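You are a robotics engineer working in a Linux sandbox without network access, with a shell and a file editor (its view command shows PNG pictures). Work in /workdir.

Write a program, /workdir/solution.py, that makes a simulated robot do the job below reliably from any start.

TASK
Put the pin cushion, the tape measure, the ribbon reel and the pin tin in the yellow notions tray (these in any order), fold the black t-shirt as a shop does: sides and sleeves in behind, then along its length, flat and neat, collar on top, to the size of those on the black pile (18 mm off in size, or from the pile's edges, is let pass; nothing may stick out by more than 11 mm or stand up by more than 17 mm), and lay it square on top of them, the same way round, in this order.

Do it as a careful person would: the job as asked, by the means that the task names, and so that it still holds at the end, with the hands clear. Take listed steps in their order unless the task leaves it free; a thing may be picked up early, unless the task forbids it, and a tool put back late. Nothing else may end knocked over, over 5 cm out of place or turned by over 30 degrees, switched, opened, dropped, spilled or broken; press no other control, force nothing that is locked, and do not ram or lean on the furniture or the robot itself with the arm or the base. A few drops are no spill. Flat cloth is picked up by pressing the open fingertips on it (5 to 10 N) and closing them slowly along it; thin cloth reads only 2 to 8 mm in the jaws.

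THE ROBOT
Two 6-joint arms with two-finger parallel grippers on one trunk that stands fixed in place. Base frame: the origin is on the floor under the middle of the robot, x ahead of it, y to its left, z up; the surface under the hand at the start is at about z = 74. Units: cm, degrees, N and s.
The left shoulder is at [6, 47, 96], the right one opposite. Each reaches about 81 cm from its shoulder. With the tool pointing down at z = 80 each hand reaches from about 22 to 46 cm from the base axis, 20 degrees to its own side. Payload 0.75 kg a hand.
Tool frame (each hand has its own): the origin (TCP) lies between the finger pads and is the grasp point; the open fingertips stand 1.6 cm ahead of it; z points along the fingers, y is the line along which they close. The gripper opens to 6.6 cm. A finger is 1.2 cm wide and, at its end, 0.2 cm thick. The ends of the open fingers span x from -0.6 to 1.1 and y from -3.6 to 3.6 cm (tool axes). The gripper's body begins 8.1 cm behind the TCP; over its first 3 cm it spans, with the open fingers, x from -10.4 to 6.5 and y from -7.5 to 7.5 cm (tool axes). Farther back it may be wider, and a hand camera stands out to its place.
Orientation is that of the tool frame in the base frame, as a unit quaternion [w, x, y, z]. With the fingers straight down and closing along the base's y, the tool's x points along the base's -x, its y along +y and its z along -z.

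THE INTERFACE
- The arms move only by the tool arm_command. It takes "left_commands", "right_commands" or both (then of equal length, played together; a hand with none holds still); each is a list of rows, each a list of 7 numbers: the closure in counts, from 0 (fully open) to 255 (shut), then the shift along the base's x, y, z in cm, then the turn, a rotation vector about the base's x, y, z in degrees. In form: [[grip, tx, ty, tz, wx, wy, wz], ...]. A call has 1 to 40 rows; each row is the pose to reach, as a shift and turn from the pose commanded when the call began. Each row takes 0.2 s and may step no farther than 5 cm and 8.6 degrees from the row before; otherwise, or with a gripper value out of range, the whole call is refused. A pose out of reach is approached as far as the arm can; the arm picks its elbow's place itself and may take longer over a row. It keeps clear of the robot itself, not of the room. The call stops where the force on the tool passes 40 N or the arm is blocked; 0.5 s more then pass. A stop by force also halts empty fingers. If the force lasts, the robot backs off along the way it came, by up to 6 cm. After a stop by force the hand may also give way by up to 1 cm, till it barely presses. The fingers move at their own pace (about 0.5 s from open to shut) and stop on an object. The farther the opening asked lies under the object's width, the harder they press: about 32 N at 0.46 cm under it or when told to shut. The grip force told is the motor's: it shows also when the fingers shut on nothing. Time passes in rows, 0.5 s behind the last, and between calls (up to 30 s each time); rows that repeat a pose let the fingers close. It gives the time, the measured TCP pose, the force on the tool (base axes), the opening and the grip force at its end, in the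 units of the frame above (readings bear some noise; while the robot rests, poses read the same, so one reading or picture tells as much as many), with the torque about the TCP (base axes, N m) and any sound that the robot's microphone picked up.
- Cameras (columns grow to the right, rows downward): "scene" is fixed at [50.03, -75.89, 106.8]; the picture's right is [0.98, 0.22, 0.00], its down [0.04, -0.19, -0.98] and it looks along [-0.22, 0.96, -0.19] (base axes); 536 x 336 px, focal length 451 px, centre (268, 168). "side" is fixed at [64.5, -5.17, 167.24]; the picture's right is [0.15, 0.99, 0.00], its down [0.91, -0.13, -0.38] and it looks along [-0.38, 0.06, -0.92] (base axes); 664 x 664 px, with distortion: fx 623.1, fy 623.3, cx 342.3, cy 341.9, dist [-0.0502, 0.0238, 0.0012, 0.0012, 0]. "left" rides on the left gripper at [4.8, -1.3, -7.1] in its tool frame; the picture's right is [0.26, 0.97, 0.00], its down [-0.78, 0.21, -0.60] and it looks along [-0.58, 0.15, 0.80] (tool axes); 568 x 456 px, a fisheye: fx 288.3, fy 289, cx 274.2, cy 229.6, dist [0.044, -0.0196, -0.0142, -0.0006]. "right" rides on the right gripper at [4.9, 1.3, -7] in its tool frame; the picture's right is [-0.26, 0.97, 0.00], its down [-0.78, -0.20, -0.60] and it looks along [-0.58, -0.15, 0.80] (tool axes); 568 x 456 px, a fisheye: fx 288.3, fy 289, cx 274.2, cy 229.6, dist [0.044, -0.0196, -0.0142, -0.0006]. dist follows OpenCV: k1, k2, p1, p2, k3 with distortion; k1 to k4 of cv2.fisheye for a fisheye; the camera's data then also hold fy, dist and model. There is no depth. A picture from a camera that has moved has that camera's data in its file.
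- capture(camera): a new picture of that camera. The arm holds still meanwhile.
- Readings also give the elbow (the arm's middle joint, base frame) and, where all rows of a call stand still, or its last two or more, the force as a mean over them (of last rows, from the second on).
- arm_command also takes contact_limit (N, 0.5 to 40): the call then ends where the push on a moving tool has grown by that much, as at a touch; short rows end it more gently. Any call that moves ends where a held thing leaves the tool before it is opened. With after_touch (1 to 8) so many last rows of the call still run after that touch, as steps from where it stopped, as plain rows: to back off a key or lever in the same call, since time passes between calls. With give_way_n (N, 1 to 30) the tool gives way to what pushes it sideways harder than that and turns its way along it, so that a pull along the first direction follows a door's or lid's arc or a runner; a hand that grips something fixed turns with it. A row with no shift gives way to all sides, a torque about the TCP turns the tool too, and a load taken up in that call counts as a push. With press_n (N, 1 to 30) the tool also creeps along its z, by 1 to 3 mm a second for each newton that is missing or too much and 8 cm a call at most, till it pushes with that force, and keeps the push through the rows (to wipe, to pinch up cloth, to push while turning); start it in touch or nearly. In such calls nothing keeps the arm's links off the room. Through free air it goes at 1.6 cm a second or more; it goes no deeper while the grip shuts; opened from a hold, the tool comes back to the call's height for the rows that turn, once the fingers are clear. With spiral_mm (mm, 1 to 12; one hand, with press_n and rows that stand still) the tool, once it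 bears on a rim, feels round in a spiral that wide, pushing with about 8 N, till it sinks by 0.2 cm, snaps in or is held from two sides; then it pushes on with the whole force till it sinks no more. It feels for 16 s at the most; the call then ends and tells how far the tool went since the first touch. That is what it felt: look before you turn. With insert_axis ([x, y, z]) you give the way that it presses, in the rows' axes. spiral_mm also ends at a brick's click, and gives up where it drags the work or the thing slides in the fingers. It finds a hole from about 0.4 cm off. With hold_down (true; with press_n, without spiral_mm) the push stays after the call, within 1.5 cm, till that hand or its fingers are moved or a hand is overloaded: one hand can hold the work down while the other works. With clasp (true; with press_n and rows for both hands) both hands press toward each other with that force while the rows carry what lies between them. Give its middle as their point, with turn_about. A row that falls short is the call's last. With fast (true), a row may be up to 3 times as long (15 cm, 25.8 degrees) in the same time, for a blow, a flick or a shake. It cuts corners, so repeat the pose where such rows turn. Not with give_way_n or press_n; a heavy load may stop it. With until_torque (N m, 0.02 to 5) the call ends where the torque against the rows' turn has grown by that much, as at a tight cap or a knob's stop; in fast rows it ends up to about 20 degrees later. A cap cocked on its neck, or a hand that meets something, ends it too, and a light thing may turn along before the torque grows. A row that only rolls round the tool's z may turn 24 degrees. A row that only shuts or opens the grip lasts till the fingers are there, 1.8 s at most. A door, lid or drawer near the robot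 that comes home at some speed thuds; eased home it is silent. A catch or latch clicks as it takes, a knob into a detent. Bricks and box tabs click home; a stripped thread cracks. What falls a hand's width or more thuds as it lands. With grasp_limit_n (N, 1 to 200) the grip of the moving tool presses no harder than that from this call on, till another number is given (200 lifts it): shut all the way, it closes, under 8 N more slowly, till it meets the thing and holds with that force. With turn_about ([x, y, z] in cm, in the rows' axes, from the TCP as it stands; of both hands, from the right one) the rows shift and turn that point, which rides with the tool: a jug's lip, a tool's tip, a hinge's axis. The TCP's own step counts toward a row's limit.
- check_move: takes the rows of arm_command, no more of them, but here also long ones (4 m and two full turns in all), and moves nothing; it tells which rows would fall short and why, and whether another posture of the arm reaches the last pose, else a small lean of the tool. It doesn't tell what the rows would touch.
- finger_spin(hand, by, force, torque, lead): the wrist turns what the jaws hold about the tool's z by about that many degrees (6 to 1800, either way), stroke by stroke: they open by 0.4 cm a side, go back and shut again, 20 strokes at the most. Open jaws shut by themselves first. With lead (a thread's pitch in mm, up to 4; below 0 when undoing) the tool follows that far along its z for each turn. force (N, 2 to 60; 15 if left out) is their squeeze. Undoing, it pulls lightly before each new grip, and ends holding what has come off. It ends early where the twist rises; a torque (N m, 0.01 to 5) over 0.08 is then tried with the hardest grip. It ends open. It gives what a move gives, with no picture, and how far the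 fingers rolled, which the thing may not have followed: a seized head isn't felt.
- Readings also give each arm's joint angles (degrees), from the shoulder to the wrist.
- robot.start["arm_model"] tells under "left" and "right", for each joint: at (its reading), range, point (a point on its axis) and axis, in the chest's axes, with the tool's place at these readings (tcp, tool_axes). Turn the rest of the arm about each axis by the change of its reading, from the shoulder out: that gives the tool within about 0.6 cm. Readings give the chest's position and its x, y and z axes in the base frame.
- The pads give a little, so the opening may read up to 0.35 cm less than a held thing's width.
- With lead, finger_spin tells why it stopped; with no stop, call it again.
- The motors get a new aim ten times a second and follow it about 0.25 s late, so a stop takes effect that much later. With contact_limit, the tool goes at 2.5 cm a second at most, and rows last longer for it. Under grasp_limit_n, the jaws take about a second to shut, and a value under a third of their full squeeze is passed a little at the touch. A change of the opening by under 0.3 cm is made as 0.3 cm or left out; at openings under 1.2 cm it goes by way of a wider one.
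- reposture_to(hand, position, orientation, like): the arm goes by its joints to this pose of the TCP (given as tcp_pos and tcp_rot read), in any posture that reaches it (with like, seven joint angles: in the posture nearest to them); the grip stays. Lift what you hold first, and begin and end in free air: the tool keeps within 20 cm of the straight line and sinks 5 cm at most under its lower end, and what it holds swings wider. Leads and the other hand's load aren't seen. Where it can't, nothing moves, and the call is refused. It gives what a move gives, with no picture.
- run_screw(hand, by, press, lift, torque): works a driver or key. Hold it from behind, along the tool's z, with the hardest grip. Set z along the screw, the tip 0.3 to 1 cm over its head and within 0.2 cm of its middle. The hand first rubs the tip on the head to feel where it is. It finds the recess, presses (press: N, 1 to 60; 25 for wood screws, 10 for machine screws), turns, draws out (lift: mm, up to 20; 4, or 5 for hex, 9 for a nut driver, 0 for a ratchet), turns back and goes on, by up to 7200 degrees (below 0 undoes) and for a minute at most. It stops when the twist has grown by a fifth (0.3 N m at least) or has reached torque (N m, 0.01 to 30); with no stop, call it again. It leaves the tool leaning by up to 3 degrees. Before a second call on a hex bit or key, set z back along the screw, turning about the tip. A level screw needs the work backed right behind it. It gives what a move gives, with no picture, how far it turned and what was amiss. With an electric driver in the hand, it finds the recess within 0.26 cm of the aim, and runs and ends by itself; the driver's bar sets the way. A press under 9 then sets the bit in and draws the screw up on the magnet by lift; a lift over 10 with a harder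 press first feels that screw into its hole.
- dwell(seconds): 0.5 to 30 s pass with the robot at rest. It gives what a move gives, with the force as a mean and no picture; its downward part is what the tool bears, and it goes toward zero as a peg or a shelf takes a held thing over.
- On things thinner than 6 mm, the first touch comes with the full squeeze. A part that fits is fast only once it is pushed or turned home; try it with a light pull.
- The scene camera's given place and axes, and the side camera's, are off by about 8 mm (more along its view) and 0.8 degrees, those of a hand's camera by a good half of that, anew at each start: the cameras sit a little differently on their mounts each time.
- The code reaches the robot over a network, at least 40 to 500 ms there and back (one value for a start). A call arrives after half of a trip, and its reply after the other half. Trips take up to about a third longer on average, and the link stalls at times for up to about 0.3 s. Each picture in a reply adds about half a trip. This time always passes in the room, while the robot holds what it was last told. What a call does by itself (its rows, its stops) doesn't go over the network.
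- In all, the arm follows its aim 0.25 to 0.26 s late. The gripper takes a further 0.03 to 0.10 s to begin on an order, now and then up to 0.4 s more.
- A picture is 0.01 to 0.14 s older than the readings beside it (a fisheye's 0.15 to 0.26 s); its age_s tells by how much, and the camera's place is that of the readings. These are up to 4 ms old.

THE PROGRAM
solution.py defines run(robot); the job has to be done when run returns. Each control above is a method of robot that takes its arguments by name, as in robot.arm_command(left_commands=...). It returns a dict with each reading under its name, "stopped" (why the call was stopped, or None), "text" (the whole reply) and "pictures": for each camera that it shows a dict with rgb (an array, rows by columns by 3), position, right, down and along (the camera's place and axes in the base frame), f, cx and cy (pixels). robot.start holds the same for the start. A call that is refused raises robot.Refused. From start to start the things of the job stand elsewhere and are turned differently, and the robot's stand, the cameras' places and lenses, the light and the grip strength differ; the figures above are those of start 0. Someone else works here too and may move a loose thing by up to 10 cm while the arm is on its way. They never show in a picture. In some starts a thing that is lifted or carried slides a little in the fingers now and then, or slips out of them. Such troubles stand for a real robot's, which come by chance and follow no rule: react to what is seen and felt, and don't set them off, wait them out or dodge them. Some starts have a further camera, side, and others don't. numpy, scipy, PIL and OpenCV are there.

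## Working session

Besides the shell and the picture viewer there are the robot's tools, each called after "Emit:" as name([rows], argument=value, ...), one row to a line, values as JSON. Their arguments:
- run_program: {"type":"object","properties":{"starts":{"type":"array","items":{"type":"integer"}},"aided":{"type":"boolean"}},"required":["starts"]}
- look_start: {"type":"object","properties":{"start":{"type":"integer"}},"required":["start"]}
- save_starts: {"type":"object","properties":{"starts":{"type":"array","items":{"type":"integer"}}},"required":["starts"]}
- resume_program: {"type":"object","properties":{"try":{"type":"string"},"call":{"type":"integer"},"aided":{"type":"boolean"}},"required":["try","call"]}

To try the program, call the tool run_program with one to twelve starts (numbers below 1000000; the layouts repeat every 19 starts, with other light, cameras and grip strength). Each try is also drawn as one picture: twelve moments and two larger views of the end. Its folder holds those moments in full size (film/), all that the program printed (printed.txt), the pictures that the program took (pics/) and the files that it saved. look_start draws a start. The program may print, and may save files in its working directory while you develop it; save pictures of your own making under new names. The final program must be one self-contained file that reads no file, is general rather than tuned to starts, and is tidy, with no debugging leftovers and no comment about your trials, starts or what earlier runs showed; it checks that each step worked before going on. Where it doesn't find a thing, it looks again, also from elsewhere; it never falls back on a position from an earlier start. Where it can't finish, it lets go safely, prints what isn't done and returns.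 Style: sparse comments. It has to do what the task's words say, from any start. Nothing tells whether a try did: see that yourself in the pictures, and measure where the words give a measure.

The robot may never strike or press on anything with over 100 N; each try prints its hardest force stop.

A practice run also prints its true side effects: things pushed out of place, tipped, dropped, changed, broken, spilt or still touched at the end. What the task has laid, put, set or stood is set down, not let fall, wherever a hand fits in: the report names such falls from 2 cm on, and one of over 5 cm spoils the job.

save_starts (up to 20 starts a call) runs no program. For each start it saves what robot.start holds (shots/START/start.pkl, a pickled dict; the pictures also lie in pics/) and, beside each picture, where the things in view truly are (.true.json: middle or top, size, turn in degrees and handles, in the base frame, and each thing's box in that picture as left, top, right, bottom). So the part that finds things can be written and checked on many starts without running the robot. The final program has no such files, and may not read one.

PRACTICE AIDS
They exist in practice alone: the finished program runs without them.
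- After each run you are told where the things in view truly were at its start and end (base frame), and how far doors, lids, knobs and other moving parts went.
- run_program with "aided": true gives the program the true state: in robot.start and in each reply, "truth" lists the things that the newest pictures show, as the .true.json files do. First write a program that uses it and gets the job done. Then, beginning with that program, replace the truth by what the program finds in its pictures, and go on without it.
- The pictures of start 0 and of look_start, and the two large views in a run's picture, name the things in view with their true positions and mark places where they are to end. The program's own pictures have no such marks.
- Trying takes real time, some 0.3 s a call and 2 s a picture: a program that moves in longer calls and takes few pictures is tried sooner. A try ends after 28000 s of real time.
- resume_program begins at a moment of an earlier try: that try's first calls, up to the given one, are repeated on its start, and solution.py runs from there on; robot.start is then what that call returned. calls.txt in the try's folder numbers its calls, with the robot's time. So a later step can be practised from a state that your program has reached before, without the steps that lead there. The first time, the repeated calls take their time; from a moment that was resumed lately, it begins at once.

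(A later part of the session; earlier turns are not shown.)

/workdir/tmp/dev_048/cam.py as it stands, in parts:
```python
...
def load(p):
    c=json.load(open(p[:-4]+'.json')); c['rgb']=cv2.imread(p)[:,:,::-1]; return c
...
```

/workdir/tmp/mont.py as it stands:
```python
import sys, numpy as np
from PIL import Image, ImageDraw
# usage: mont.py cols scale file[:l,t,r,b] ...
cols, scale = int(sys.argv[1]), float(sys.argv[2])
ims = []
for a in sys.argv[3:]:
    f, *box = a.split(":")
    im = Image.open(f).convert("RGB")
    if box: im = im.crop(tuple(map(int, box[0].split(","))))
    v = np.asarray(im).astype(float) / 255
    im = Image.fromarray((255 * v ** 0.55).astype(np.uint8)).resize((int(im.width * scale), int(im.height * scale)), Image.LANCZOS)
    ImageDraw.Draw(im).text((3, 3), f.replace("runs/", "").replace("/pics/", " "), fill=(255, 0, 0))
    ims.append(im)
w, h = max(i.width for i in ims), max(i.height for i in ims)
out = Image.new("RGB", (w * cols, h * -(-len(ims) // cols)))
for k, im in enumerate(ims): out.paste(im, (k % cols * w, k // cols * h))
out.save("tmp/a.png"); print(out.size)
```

```bash
cd /workdir; ls runs/048_start2027; cut -c1-200 runs/048_start2027/log.txt | sed -n 25,140p
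```

```text
calib.pkl
calls.txt
film
film.png
log.txt
moves.pkl
pics
printed.txt
shots.pkl
solution.py
state.pkl
[  48] #19 t=24.5 l 9 to [44.0, 18.0, 97.0] tilt 11 err [-0.0, 0.1, 0.2] F [-5, 4, -2] w 6.59   
[  48] #19 t=24.5 r 9 to [44.0, -18.0, 97.0] tilt 11 err [0.3, 0.1, 0.2] F [-3, -3, -2] w 6.59   
[  50] #20 pic left {'own_corners': [[51.2, -12.6, 74.2], [56.6, -18.9, 74.4], [55.3, -24.4, 74.1], [54.8, -6.4, 74.1]], 'neck': [67.5, -20.8, 74.9], 'lies_open': 0.18, 'top_z': 82.8}
[  52] #21 pic right {'own_corners': [[51.2, -12.6, 74.2], [56.6, -18.9, 74.4], [55.3, -24.4, 74.1], [54.8, -6.4, 74.1]], 'neck': [67.5, -20.8, 74.9], 'lies_open': 0.18, 'top_z': 82.8}
[  55] #22 t=27.5 l 10 to [33.0, 14.0, 112.0] tilt 0 err [0.1, 0.2, 0.2] F [0, 0, -3] w 6.59   
[  55] #22 t=27.5 r 10 to [33.0, -14.0, 112.0] tilt 0 err [0.3, 0.1, 0.5] F [-1, 0, -2] w 6.59   
[  57] #23 pic left {'own_corners': [[51.2, -12.6, 74.2], [56.6, -18.9, 74.4], [55.3, -24.4, 74.1], [54.8, -6.4, 74.1]], 'neck': [67.5, -20.8, 74.9], 'lies_open': 0.18, 'top_z': 82.8}
[  58] #24 pic right {'own_corners': [[51.2, -12.6, 74.2], [56.6, -18.9, 74.4], [55.3, -24.4, 74.1], [54.8, -6.4, 74.1]], 'neck': [67.5, -20.8, 74.9], 'lies_open': 0.18, 'top_z': 82.8}
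[  59] calib 489 {'left': [-0.85, 0.19, -0.16, 1.35, -1.29, -0.8, -0.19, -0.32, -0.01, 0.03, -0.11, -0.28], 'right': [-0.3, 0.29, 0.22, -1.68, 1.27, 1.33, -0.15, 0.13, 0.13, -0.36, -0.59, 0.36]}
[  61] table 23.75 45.75 pile [47.8, -56.87, 11.31] tray [[59.07, 30.96], -30.47]
[  65] #25 t=32.2 r 6 to [34.0, -32.0, 104.0] tilt 0 err [0.4, 0.1, 0.5] F [2, 2, 1] w 6.59   
[  68] #26 t=35.1 l 11 to [56.1, 30.8, 95.0] tilt 0 err [0.2, 0.2, 0.0] F [-3, 1, -1] w 6.59   
[  70] #27 pic left {'own_corners': [[51.2, -12.6, 74.2], [56.6, -18.9, 74.4], [55.3, -24.4, 74.1], [54.8, -6.4, 74.1]], 'neck': [67.5, -20.8, 74.9], 'lies_open': 0.18, 'top_z': 82.8}
[  72] #28 t=37.5 l 8 to [51.9, 35.2, 81.0] tilt 0 err [0.1, 0.1, 0.1] F [0, -1, 1] w 2.66   
[  74] #29 t=38.5 l 2 to [51.9, 35.2, 75.0] tilt 0 err [0.0, 0.1, 0.1] F [1, -1, 1] w 2.66   
[  75] #30 t=39.5 l 1 to [51.9, 35.2, 75.0] tilt 0 err [0.0, 0.1, 0.0] F [1, 0, 5] w 0.22 {'grasp_limit_n': 200}  
[  79] #31 t=42.6 l 11 to [55.7, 40.0, 75.6] tilt 0 err [-0.1, -0.0, 0.0] F [-1, 1, -1] w 0.22   
[  80] #32 t=43.4 l 1 to [55.7, 40.0, 75.0] tilt 0 err [-0.1, -0.0, 0.1] F [-4, 0, 1] w 0.22   
[  82] #33 t=44.4 l 1 to [55.7, 40.0, 75.0] tilt 0 err [0.1, 0.0, 0.1] F [-2, 0, 1] w 2.63   
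[  83] #34 t=45.6 l 3 to [55.7, 40.0, 82.0] tilt 0 err [0.1, 0.0, 0.2] F [-1, 0, -1] w 2.63   
[  86] #35 t=48.8 l 13 to [61.1, 39.3, 95.0] tilt 0 err [-0.0, 0.0, 0.2] F [-7, 1, -2] w 6.59   
[  89] #36 pic left {'own_corners': [[51.2, -12.6, 74.2], [56.6, -18.9, 74.4], [55.3, -24.4, 74.1], [54.8, -6.4, 74.1]], 'neck': [67.5, -20.8, 74.9], 'lies_open': 0.18, 'top_z': 82.8}
[  91] #37 t=51.5 l 9 to [38.8, 34.6, 84.3] tilt 11 err [0.1, -0.0, 0.4] F [3, 0, -2] w 6.59   
[  93] #38 pic left {'own_corners': [[51.2, -12.6, 74.2], [56.6, -18.9, 74.4], [55.3, -24.4, 74.1], [54.8, -6.4, 74.1]], 'neck': [67.5, -20.8, 74.9], 'lies_open': 0.18, 'top_z': 82.8}
[  95] #39 t=53.0 l 3 to [40.6, 33.6, 78.2] tilt 12 err [-0.2, 0.2, 0.1] F [-2, 0, 0] w 6.59   
[  96] #40 t=54.0 l 2 to [40.6, 33.6, 74.7] tilt 12 err [0.1, 0.1, 0.2] F [1, 0, 0] w 6.59   
[  98] #41 t=55.8 l 1 to [40.6, 33.6, 74.7] tilt 12 err [-0.0, 0.1, 0.0] F [0, 0, 1] w 4.44 {'grasp_limit_n': 22}  
[ 102] #42 t=58.8 l 11 to [67.9, 36.4, 78.9] tilt 12 err [-0.1, -0.0, 0.1] F [-6, 0, 0] w 4.44   
[ 103] #43 t=59.8 l 2 to [67.9, 36.4, 75.0] tilt 12 err [-0.1, 0.0, 0.1] F [-4, 0, 3] w 4.44   
[ 105] #44 t=61.2 l 1 to [67.9, 36.4, 75.0] tilt 12 err [-0.1, 0.0, 0.1] F [0, 1, 0] w 5.66   
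[ 107] #45 t=62.5 l 3 to [67.9, 36.4, 83.0] tilt 12 err [0.2, 0.1, -0.1] F [1, -1, -2] w 5.66   
[ 110] #46 t=65.7 l 13 to [29.8, 13.0, 84.3] tilt 11 err [-0.0, -0.1, 0.2] F [2, -3, 0] w 6.55   
[ 112] #47 pic left {'own_corners': [[51.2, -12.6, 74.2], [56.6, -18.9, 74.4], [55.3, -24.4, 74.1], [54.8, -6.4, 74.1]], 'neck': [67.5, -20.8, 74.9], 'lies_open': 0.18, 'top_z': 82.8}
[ 113] #48 t=67.2 l 3 to [31.2, 11.1, 78.2] tilt 11 err [-0.0, 0.1, -0.0] F [-2, 2, 1] w 6.55   
[ 114] #49 t=68.2 l 2 to [31.2, 11.1, 74.7] tilt 11 err [0.1, -0.1, 0.1] F [0, 0, 1] w 6.55   
[ 116] #50 t=69.8 l 1 to [31.2, 11.1, 74.7] tilt 11 err [0.1, -0.1, -0.0] F [0, 1, 3] w 4.74 {'grasp_limit_n': 22}  
[ 122] #51 t=74.3 l 18 to [67.9, 43.2, 78.8] tilt 11 err [0.0, 0.3, 0.1] F [-6, 0, 0] w 4.74   
[ 124] #52 t=75.3 l 2 to [67.9, 43.2, 74.9] tilt 11 err [0.0, 0.3, 0.1] F [0, 1, 1] w 4.74   
[ 125] #53 t=76.1 l 1 to [67.9, 43.2, 74.9] tilt 11 err [0.0, 0.3, 0.1] F [0, 0, 1] w 5.96   
[ 127] #54 t=77.4 l 3 to [67.9, 43.2, 83.0] tilt 11 err [0.1, 0.3, -0.1] F [3, 0, -2] w 5.96   
[ 130] #55 t=80.3 l 11 to [38.7, 25.3, 84.6] tilt 0 err [0.1, -0.0, 0.4] F [2, -1, -1] w 6.55   
[ 132] #56 pic left {'own_corners': [[51.2, -12.6, 74.2], [56.6, -18.9, 74.4], [55.3, -24.4, 74.1], [54.8, -6.4, 74.1]], 'neck': [67.5, -20.8, 74.9], 'lies_open': 0.18, 'top_z': 82.8}
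[ 133] #57 t=81.8 l 3 to [38.7, 25.3, 78.0] tilt 0 err [0.1, -0.0, 0.2] F [0, 0, 1] w 6.55   
[ 134] #58 t=82.8 l 2 to [38.7, 25.3, 74.6] tilt 0 err [0.0, 0.0, 0.2] F [1, 1, 2] w 6.55   
[ 136] #59 t=84.2 l 1 to [38.7, 25.3, 74.6] tilt 0 err [-0.0, 0.0, 0.1] F [0, -2, 3] w 4.66 {'grasp_limit_n': 22}  
[ 140] #60 t=86.8 l 10 to [60.9, 36.4, 78.9] tilt 0 err [0.1, 0.0, 0.2] F [-5, 2, 0] w 4.66   
[ 142] #61 t=88.4 l 2 to [60.9, 36.4, 74.9] tilt 0 err [1.1, -0.2, 2.6] F [-3, 1, 21] w 4.81   
[ 144] #62 t=89.4 l 1 to [60.9, 36.4, 74.9] tilt 0 err [1.1, -0.5, 2.6] F [-4, 0, 23] w 5.88   
[ 146] #63 t=90.6 l 3 to [60.9, 36.4, 83.0] tilt 0 err [0.2, 0.0, 0.1] F [-1, 0, -2] w 5.88   
[ 149] #64 t=93.5 l 11 to [31.5, 23.5, 84.6] tilt 0 err [0.2, -0.2, 0.4] F [2, -2, -1] w 6.51   
[ 151] #65 pic left {'own_corners': [[51.2, -12.6, 74.2], [56.6, -18.9, 74.4], [55.3, -24.4, 74.1], [54.8, -6.4, 74.1]], 'neck': [67.5, -20.8, 74.9], 'lies_open': 0.18, 'top_z': 82.8}
[ 152] #66 t=94.9 l 3 to [31.7, 23.5, 78.0] tilt 0 err [-0.0, -0.1, 0.1] F [1, -1, 1] w 6.51   
[ 153] #67 t=95.9 l 2 to [31.7, 23.5, 74.6] tilt 0 err [-0.1, 0.0, 0.1] F [0, 0, 1] w 6.51   
[ 155] #68 t=97.9 l 1 to [31.7, 23.5, 74.6] tilt 0 err [-0.2, 0.1, -0.1] F [-1, 0, 2] w 3.4 {'grasp_limit_n': 22}  
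[ 160] #69 t=101.4 l 14 to [60.9, 43.2, 78.6] tilt 0 err [-0.1, 0.0, 0.1] F [-5, 0, 1] w 3.4   
[ 162] #70 t=102.4 l 2 to [60.9, 43.2, 74.7] tilt 0 err [0.1, 0.2, 0.5] F [0, 2, 3] w 3.4   
[ 164] #71 t=103.4 l 1 to [60.9, 43.2, 74.7] tilt 0 err [0.0, 0.1, 0.1] F [-2, 1, 0] w 4.62   
[ 165] #72 t=104.6 l 3 to [60.9, 43.2, 83.0] tilt 0 err [0.2, 0.0, 0.1] F [0, 0, -1] w 4.62   
[ 167] #73 t=106.5 l 6 to [61.4, 39.4, 95.0] tilt 1 err [-0.0, -0.1, 0.1] F [-6, 1, -2] w 6.55   
[ 168] #74 pic left {'own_corners': [[51.2, -12.6, 74.2], [56.6, -18.9, 74.4], [55.3, -24.4, 74.1], [54.8, -6.4, 74.1]], 'neck': [67.5, -20.8, 74.9], 'lies_open': 0.18, 'top_z': 82.8}
[ 170] #75 t=108.2 l 4 to [58.0, 35.9, 95.0] tilt 0 err [0.1, -0.2, -0.0] F [7, -2, 1] w 6.55   
[ 172] #76 pic left {'own_corners': [[51.2, -12.6, 74.2], [56.6, -18.9, 74.4], [55.3, -24.4, 74.1], [54.8, -6.4, 74.1]], 'neck': [67.5, -20.8, 74.9], 'lies_open': 0.18, 'top_z': 82.8}
[ 174] #77 t=109.8 l 4 to [57.4, 36.7, 101.0] tilt 0 err [-0.0, 0.0, -0.3] F [-3, 0, -2] w 6.55   
[ 175] #78 pic left {'own_corners': [[51.2, -12.6, 74.2], [56.6, -18.9, 74.4], [55.3, -24.4, 74.1], [54.8, -6.4, 74.1]], 'neck': [67.5, -20.8, 74.9], 'lies_open': 0.18, 'top_z': 82.8}
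[ 179] #79 t=112.7 l 10 to [38.1, 13.0, 105.0] tilt 0 err [0.1, -0.2, 0.1] F [-3, 4, -4] w 6.55   
[ 180] #80 pic left {'own_corners': [[51.2, -12.6, 74.2], [56.6, -18.9, 74.4], [55.3, -24.4, 74.1], [54.8, -6.4, 74.1]], 'neck': [67.5, -20.8, 74.9], 'lies_open': 0.18, 'top_z': 82.8}
[ 183] #81 t=114.9 l 7 to [51.3, 28.7, 103.0] tilt 0 err [0.2, 0.1, -0.1] F [-5, 2, -2] w 6.55   
[ 185] #82 pic left {'own_corners': [[51.2, -12.6, 74.2], [56.6, -18.9, 74.4], [55.3, -24.4, 74.1], [54.8, -6.4, 74.1]], 'neck': [67.5, -20.8, 74.9], 'lies_open': 0.18, 'top_z': 82.8}
[ 187] #83 t=117.1 l 7 to [32.1, 29.3, 105.0] tilt 0 err [-0.0, -0.2, 0.4] F [2, -1, 1] w 6.55   
[ 189] #84 pic left {'own_corners': [[51.2, -12.6, 74.2], [56.6, -18.9, 74.4], [55.3, -24.4, 74.1], [54.8, -6.4, 74.1]], 'neck': [67.5, -20.8, 74.9], 'lies_open': 0.18, 'top_z': 82.8}
[ 192] #85 t=120.0 l 10 to [53.1, 8.4, 103.0] tilt 22 err [0.3, 0.0, 0.3] F [-6, 4, -3] w 6.55   
[ 193] #86 pic left {'own_corners': [[51.2, -12.6, 74.2], [56.6, -18.9, 74.4], [55.3, -24.4, 74.1], [54.8, -6.4, 74.1]], 'neck': [67.5, -20.8, 74.9], 'lies_open': 0.18, 'top_z': 82.8}
[ 195] #87 t=121.3 r 2 to [34.0, -32.0, 104.0] tilt 0 err [0.2, -0.1, 0.5] F [0, 0, 0] w 6.59   
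[ 198] #88 t=123.7 l 9 to [34.0, 32.0, 104.0] tilt 0 err [0.2, -0.3, 0.6] F [2, -3, 1] w 6.55   
[ 198] FAILED putting the notions in the tray, and all that follows Traceback (most recent call last):
  File "solution.py", line 1661, in attempt
    step()
    ~~~~^^
  File "solution.py", line 637, in clear_away
    self.things[name] = notion_in(picture, self.chart, name) or self.find(name)
                                                                ~~~~~~~~~^^^^^^
  File "solution.py", line 603, in find
    self.things[name] = self.search(name, lambda p: notion_in(p, self.chart, name), self.things[name])
                        ~~~~~~~~~~~^^^^^^^^^^^^^^^^^^^^^^^^^^^^^^^^^^^^^^^^^^^^^^^^^^^^^^^^^^^^^^^^^^^
  File "solution.py", line 600, in search
    raise Trouble("the %s is not to be seen" % what)
<run_path>.Trouble: the ribbon reel is not to be seen

[ 201] #89 t=126.3 l 10 to [61.4, 39.1, 95.0] tilt 1 err [0.1, -0.2, 0.2] F [-6, 1, -1] w 6.55   
[ 202] #90 pic left {'own_corners': [[51.2, -12.6, 74.2], [56.6, -18.9, 74.4], [55.3, -24.4, 74.1], [54.8, -6.4, 74.1]], 'neck': [67.5, -20.8, 74.9], 'lies_open': 0.18, 'top_z': 82.8}
[ 206] #91 t=130.0 l 14 to [55.6, 40.2, 81.0] tilt 0 err [0.2, -0.1, 0.4] F [4, 0, 0] w 2.55   
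[ 207] #92 t=131.0 l 2 to [55.6, 40.2, 75.0] tilt 0 err [0.2, -0.1, 0.1] F [1, 0, -1] w 2.55   
[ 209] #93 t=132.1 l 1 to [55.6, 40.2, 75.0] tilt 0 err [0.3, -0.1, 0.1] F [2, 0, 5] w 0.22 {'grasp_limit_n': 200}  
[ 214] #94 t=135.0 l 11 to [51.9, 35.2, 75.6] tilt 0 err [-0.0, 0.1, -0.1] F [5, -2, -4] w 0.22   
[ 216] #95 t=135.8 l 1 to [51.9, 35.2, 75.0] tilt 0 err [0.0, 0.1, 0.2] F [0, 0, 0] w 0.22   
[ 217] #96 t=136.8 l 1 to [51.9, 35.2, 75.0] tilt 0 err [0.0, 0.1, 0.2] F [-2, 0, 1] w 2.63   
[ 219] #97 t=138.3 l 3 to [51.9, 35.2, 82.0] tilt 0 err [0.3, 0.0, 0.1] F [1, 0, -2] w 2.63   
[ 224] #98 t=142.7 l 19 to [56.0, 30.9, 95.0] tilt 0 err [0.2, 0.0, 0.2] F [-5, 2, -2] w 6.59   
[ 225] #99 pic left {'own_corners': [[51.2, -12.6, 74.2], [56.6, -18.9, 74.4], [55.3, -24.4, 74.1], [54.8, -6.4, 74.1]], 'neck': [67.5, -20.8, 74.9], 'lies_open': 0.18, 'top_z': 82.8}
[ 226] #100 t=143.9 r 2 to [34.0, -32.0, 104.0] tilt 0 err [0.2, -0.1, 0.5] F [0, 1, 0] w 6.59   
[ 229] #101 t=146.0 l 7 to [34.0, 32.0, 104.0] tilt 0 err [0.4, 0.1, 0.3] F [2, -1, 1] w 6.59   
[ 232] #102 t=148.2 l 8 to [56.5, 31.0, 95.0] tilt 0 err [0.2, -0.1, -0.1] F [-4, 1, -1] w 6.59   
[ 233] #103 pic left {'own_corners': [[51.2, -12.6, 74.2], [56.6, -18.9, 74.4], [55.3, -24.4, 74.1], [54.8, -6.4, 74.1]], 'neck': [67.5, -20.8, 74.9], 'lies_open': 0.18, 'top_z': 82.8}
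[ 235] #104 t=149.6 l 3 to [56.6, 31.2, 95.0] tilt 0 err [0.2, -0.1, -0.1] F [-3, 0, 0] w 6.59   
[ 237] #105 pic left {'own_corners': [[51.2, -12.6, 74.2], [56.6, -18.9, 74.4], [55.3, -24.4, 74.1], [54.8, -6.4, 74.1]], 'neck': [67.5, -20.8, 74.9], 'lies_open': 0.18, 'top_z': 82.8}
[ 239] #106 t=151.3 l 4 to [52.0, 29.8, 95.0] tilt 0 err [0.3, -0.1, 0.1] F [4, -2, 1] w 6.59   
[ 240] #107 pic left {'own_corners': [[51.2, -12.6, 74.2], [56.6, -18.9, 74.4], [55.3, -24.4, 74.1], [54.8, -6.4, 74.1]], 'neck': [67.5, -20.8, 74.9], 'lies_open': 0.18, 'top_z': 82.8}
[ 242] #108 t=152.9 l 4 to [51.4, 30.1, 101.0] tilt 0 err [0.2, -0.1, 0.2] F [0, -1, -2] w 6.59   
[ 244] #109 pic left {'own_corners': [[51.2, -12.6, 74.2], [56.6, -18.9, 74.4], [55.3, -24.4, 74.1], [54.8, -6.4, 74.1]], 'neck': [67.5, -20.8, 74.9], 'lies_open': 0.18, 'top_z': 82.8}
[ 246] #110 t=155.3 l 8 to [38.1, 13.0, 105.0] tilt 0 err [0.1, -0.1, 0.2] F [-4, 3, -2] w 6.59   
[ 248] #111 pic left {'own_corners': [[51.2, -12.6, 74.2], [56.6, -18.9, 74.4], [55.3, -24.4, 74.1], [54.8, -6.4, 74.1]], 'neck': [67.5, -20.8, 74.9], 'lies_open': 0.18, 'top_z': 82.8}
[ 251] #112 t=157.6 l 7 to [51.3, 28.7, 103.0] tilt 0 err [0.2, 0.2, 0.3] F [-5, 2, -3] w 6.59   
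[ 252] #113 pic left {'own_corners': [[51.2, -12.6, 74.2], [56.6, -18.9, 74.4], [55.3, -24.4, 74.1], [54.8, -6.4, 74.1]], 'neck': [67.5, -20.8, 74.9], 'lies_open': 0.18, 'top_z': 82.8}
[ 254] #114 t=159.8 l 7 to [32.1, 29.3, 105.0] tilt 0 err [0.3, 0.1, 0.5] F [2, -2, 2] w 6.59   
[ 256] #115 pic left {'own_corners': [[51.2, -12.6, 74.2], [56.6, -18.9, 74.4], [55.3, -24.4, 74.1], [54.8, -6.4, 74.1]], 'neck': [67.5, -20.8, 74.9], 'lies_open': 0.18, 'top_z': 82.8}
[ 259] #116 t=162.7 l 10 to [53.1, 8.4, 103.0] tilt 22 err [0.2, 0.1, 0.2] F [-5, 3, -3] w 6.59   
```

```bash
cd /workdir; cat runs/048_start2027/printed.txt; ls runs/048_start2027/pics | tr '\n' ' '
```

```text
Not done: putting the notions in the tray, and all that follows (the ribbon reel is not to be seen)
Not done: keeping the notions in the tray (the ribbon reel is not to be seen)
000_left.json 000_left.png 000_right.json 000_right.png 000_scene.json 000_scene.png 000_side.json 000_side.png 002_left.json 002_left.png 003_right.json 003_right.png 006_left.json 006_left.png 007_right.json 007_right.png 009_left.json 009_left.png 010_right.json 010_right.png 013_left.json 013_left.png 014_right.json 014_right.png 016_left.json 016_left.png 017_right.json 017_right.png 020_left.json 020_left.png 021_right.json 021_right.png 023_left.json 023_left.png 024_right.json 024_right.png 027_left.json 027_left.png 028_right.json 028_right.png 032_left.json 032_left.png 043_left.json 043_left.png 045_left.json 045_left.png 057_left.json 057_left.png 068_left.json 068_left.png 079_left.json 079_left.png 089_left.json 089_left.png 092_left.json 092_left.png 094_left.json 094_left.png 096_left.json 096_left.png 099_left.json 099_left.png 101_left.json 101_left.png 103_left.json 103_left.png 108_left.json 108_left.png 119_left.json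 119_left.png 124_left.json 124_left.png 126_left.json 126_left.png 128_left.json 128_left.png 130_left.json 130_left.png 133_left.json 133_left.png 135_left.json 135_left.png 137_left.json 137_left.png 139_left.json 139_left.png 144_right.json 144_right.png 145_side.json 145_side.png 146_scene.json 146_scene.png 
```

```bash
cd /workdir; python tmp/mont.py 3 1.0 runs/048_start2027/pics/043_left.png runs/048_start2027/pics/045_left.png runs/048_start2027/pics/057_left.png runs/048_start2027/pics/068_left.png runs/048_start2027/pics/079_left.png runs/048_start2027/pics/089_left.png; python - <<'E'
import pickle
f=open('/workdir/runs/048_start2027/shots.pkl','rb')
while 1:
    try: n,h,d,r,t=pickle.load(f)
    except EOFError: break
    if 26<n<77:
        print(n,[(x['name'],x.get('centre'),x.get('yaw')) for x in t if x['name'] in('pin cushion','tape measure','ribbon reel','pin tin') or 'tray' in x['name']])
E
```

```text
(1704, 912)
27 [('pin cushion', [40.3, 33.8, 75.6], -57.0), ('yellow notions tray', None, 60.0), ('tape measure', [31.0, 11.4, 75.0], 10.0), ('ribbon reel', [38.6, 25.3, 75.1], -100.0), ('pin tin', [31.3, 23.6, 75.0], -66.0), ('notions tray', [58.3, 31.2, 75.5], -120.0)]
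36 [('pin cushion', [40.3, 33.8, 75.6], -57.0), ('yellow notions tray', None, 91.0), ('tape measure', [31.0, 11.4, 75.0], 10.0), ('ribbon reel', [38.6, 25.3, 75.1], -100.0), ('pin tin', [31.3, 23.6, 75.0], -66.0), ('notions tray', [63.6, 40.1, 75.5], -89.0)]
38 [('pin cushion', [40.3, 33.8, 75.6], -57.0), ('yellow notions tray', None, 91.0), ('tape measure', [31.0, 11.4, 75.0], 10.0), ('ribbon reel', [38.6, 25.3, 75.1], -100.0), ('pin tin', [31.3, 23.6, 75.0], -66.0), ('notions tray', [63.6, 40.1, 75.5], -89.0)]
47 [('pin cushion', [67.4, 36.8, 76.0], -36.0), ('yellow notions tray', None, 91.0), ('tape measure', [31.0, 11.4, 75.0], 10.0), ('ribbon reel', [38.6, 25.3, 75.1], -100.0), ('pin tin', [31.3, 23.6, 75.0], -66.0), ('notions tray', [63.6, 40.1, 75.5], -89.0)]
56 [('pin cushion', [61.0, 38.9, 76.0], -38.0), ('yellow notions tray', None, 91.0), ('tape measure', [67.2, 44.0, 75.4], 61.0), ('ribbon reel', [38.6, 25.3, 75.1], -100.0), ('pin tin', [31.3, 23.6, 75.0], -66.0), ('notions tray', [63.6, 40.1, 75.5], -89.0)]
65 [('pin cushion', [60.7, 39.4, 76.0], -37.0), ('yellow notions tray', None, 91.0), ('tape measure', [66.8, 44.3, 75.4], 61.0), ('ribbon reel', [61.0, 34.8, 76.8], -10.0), ('pin tin', [31.3, 23.6, 75.0], -66.0), ('notions tray', [63.2, 40.6, 75.5], -89.0)]
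74 [('pin cushion', [60.7, 38.2, 76.0], -34.0), ('yellow notions tray', None, 91.0), ('tape measure', [66.8, 44.3, 75.4], 61.0), ('ribbon reel', [61.1, 34.6, 76.8], -9.0), ('pin tin', [60.7, 43.7, 75.4], -3.0), ('notions tray', [63.2, 40.5, 75.5], -89.0)]
76 [('pin cushion', [60.7, 38.2, 76.0], -34.0), ('yellow notions tray', None, 91.0), ('tape measure', [66.8, 44.3, 75.4], 61.0), ('ribbon reel', [61.1, 34.6, 76.8], -9.0), ('pin tin', [60.7, 43.7, 75.4], -3.0), ('notions tray', [63.2, 40.5, 75.5], -89.0)]
```

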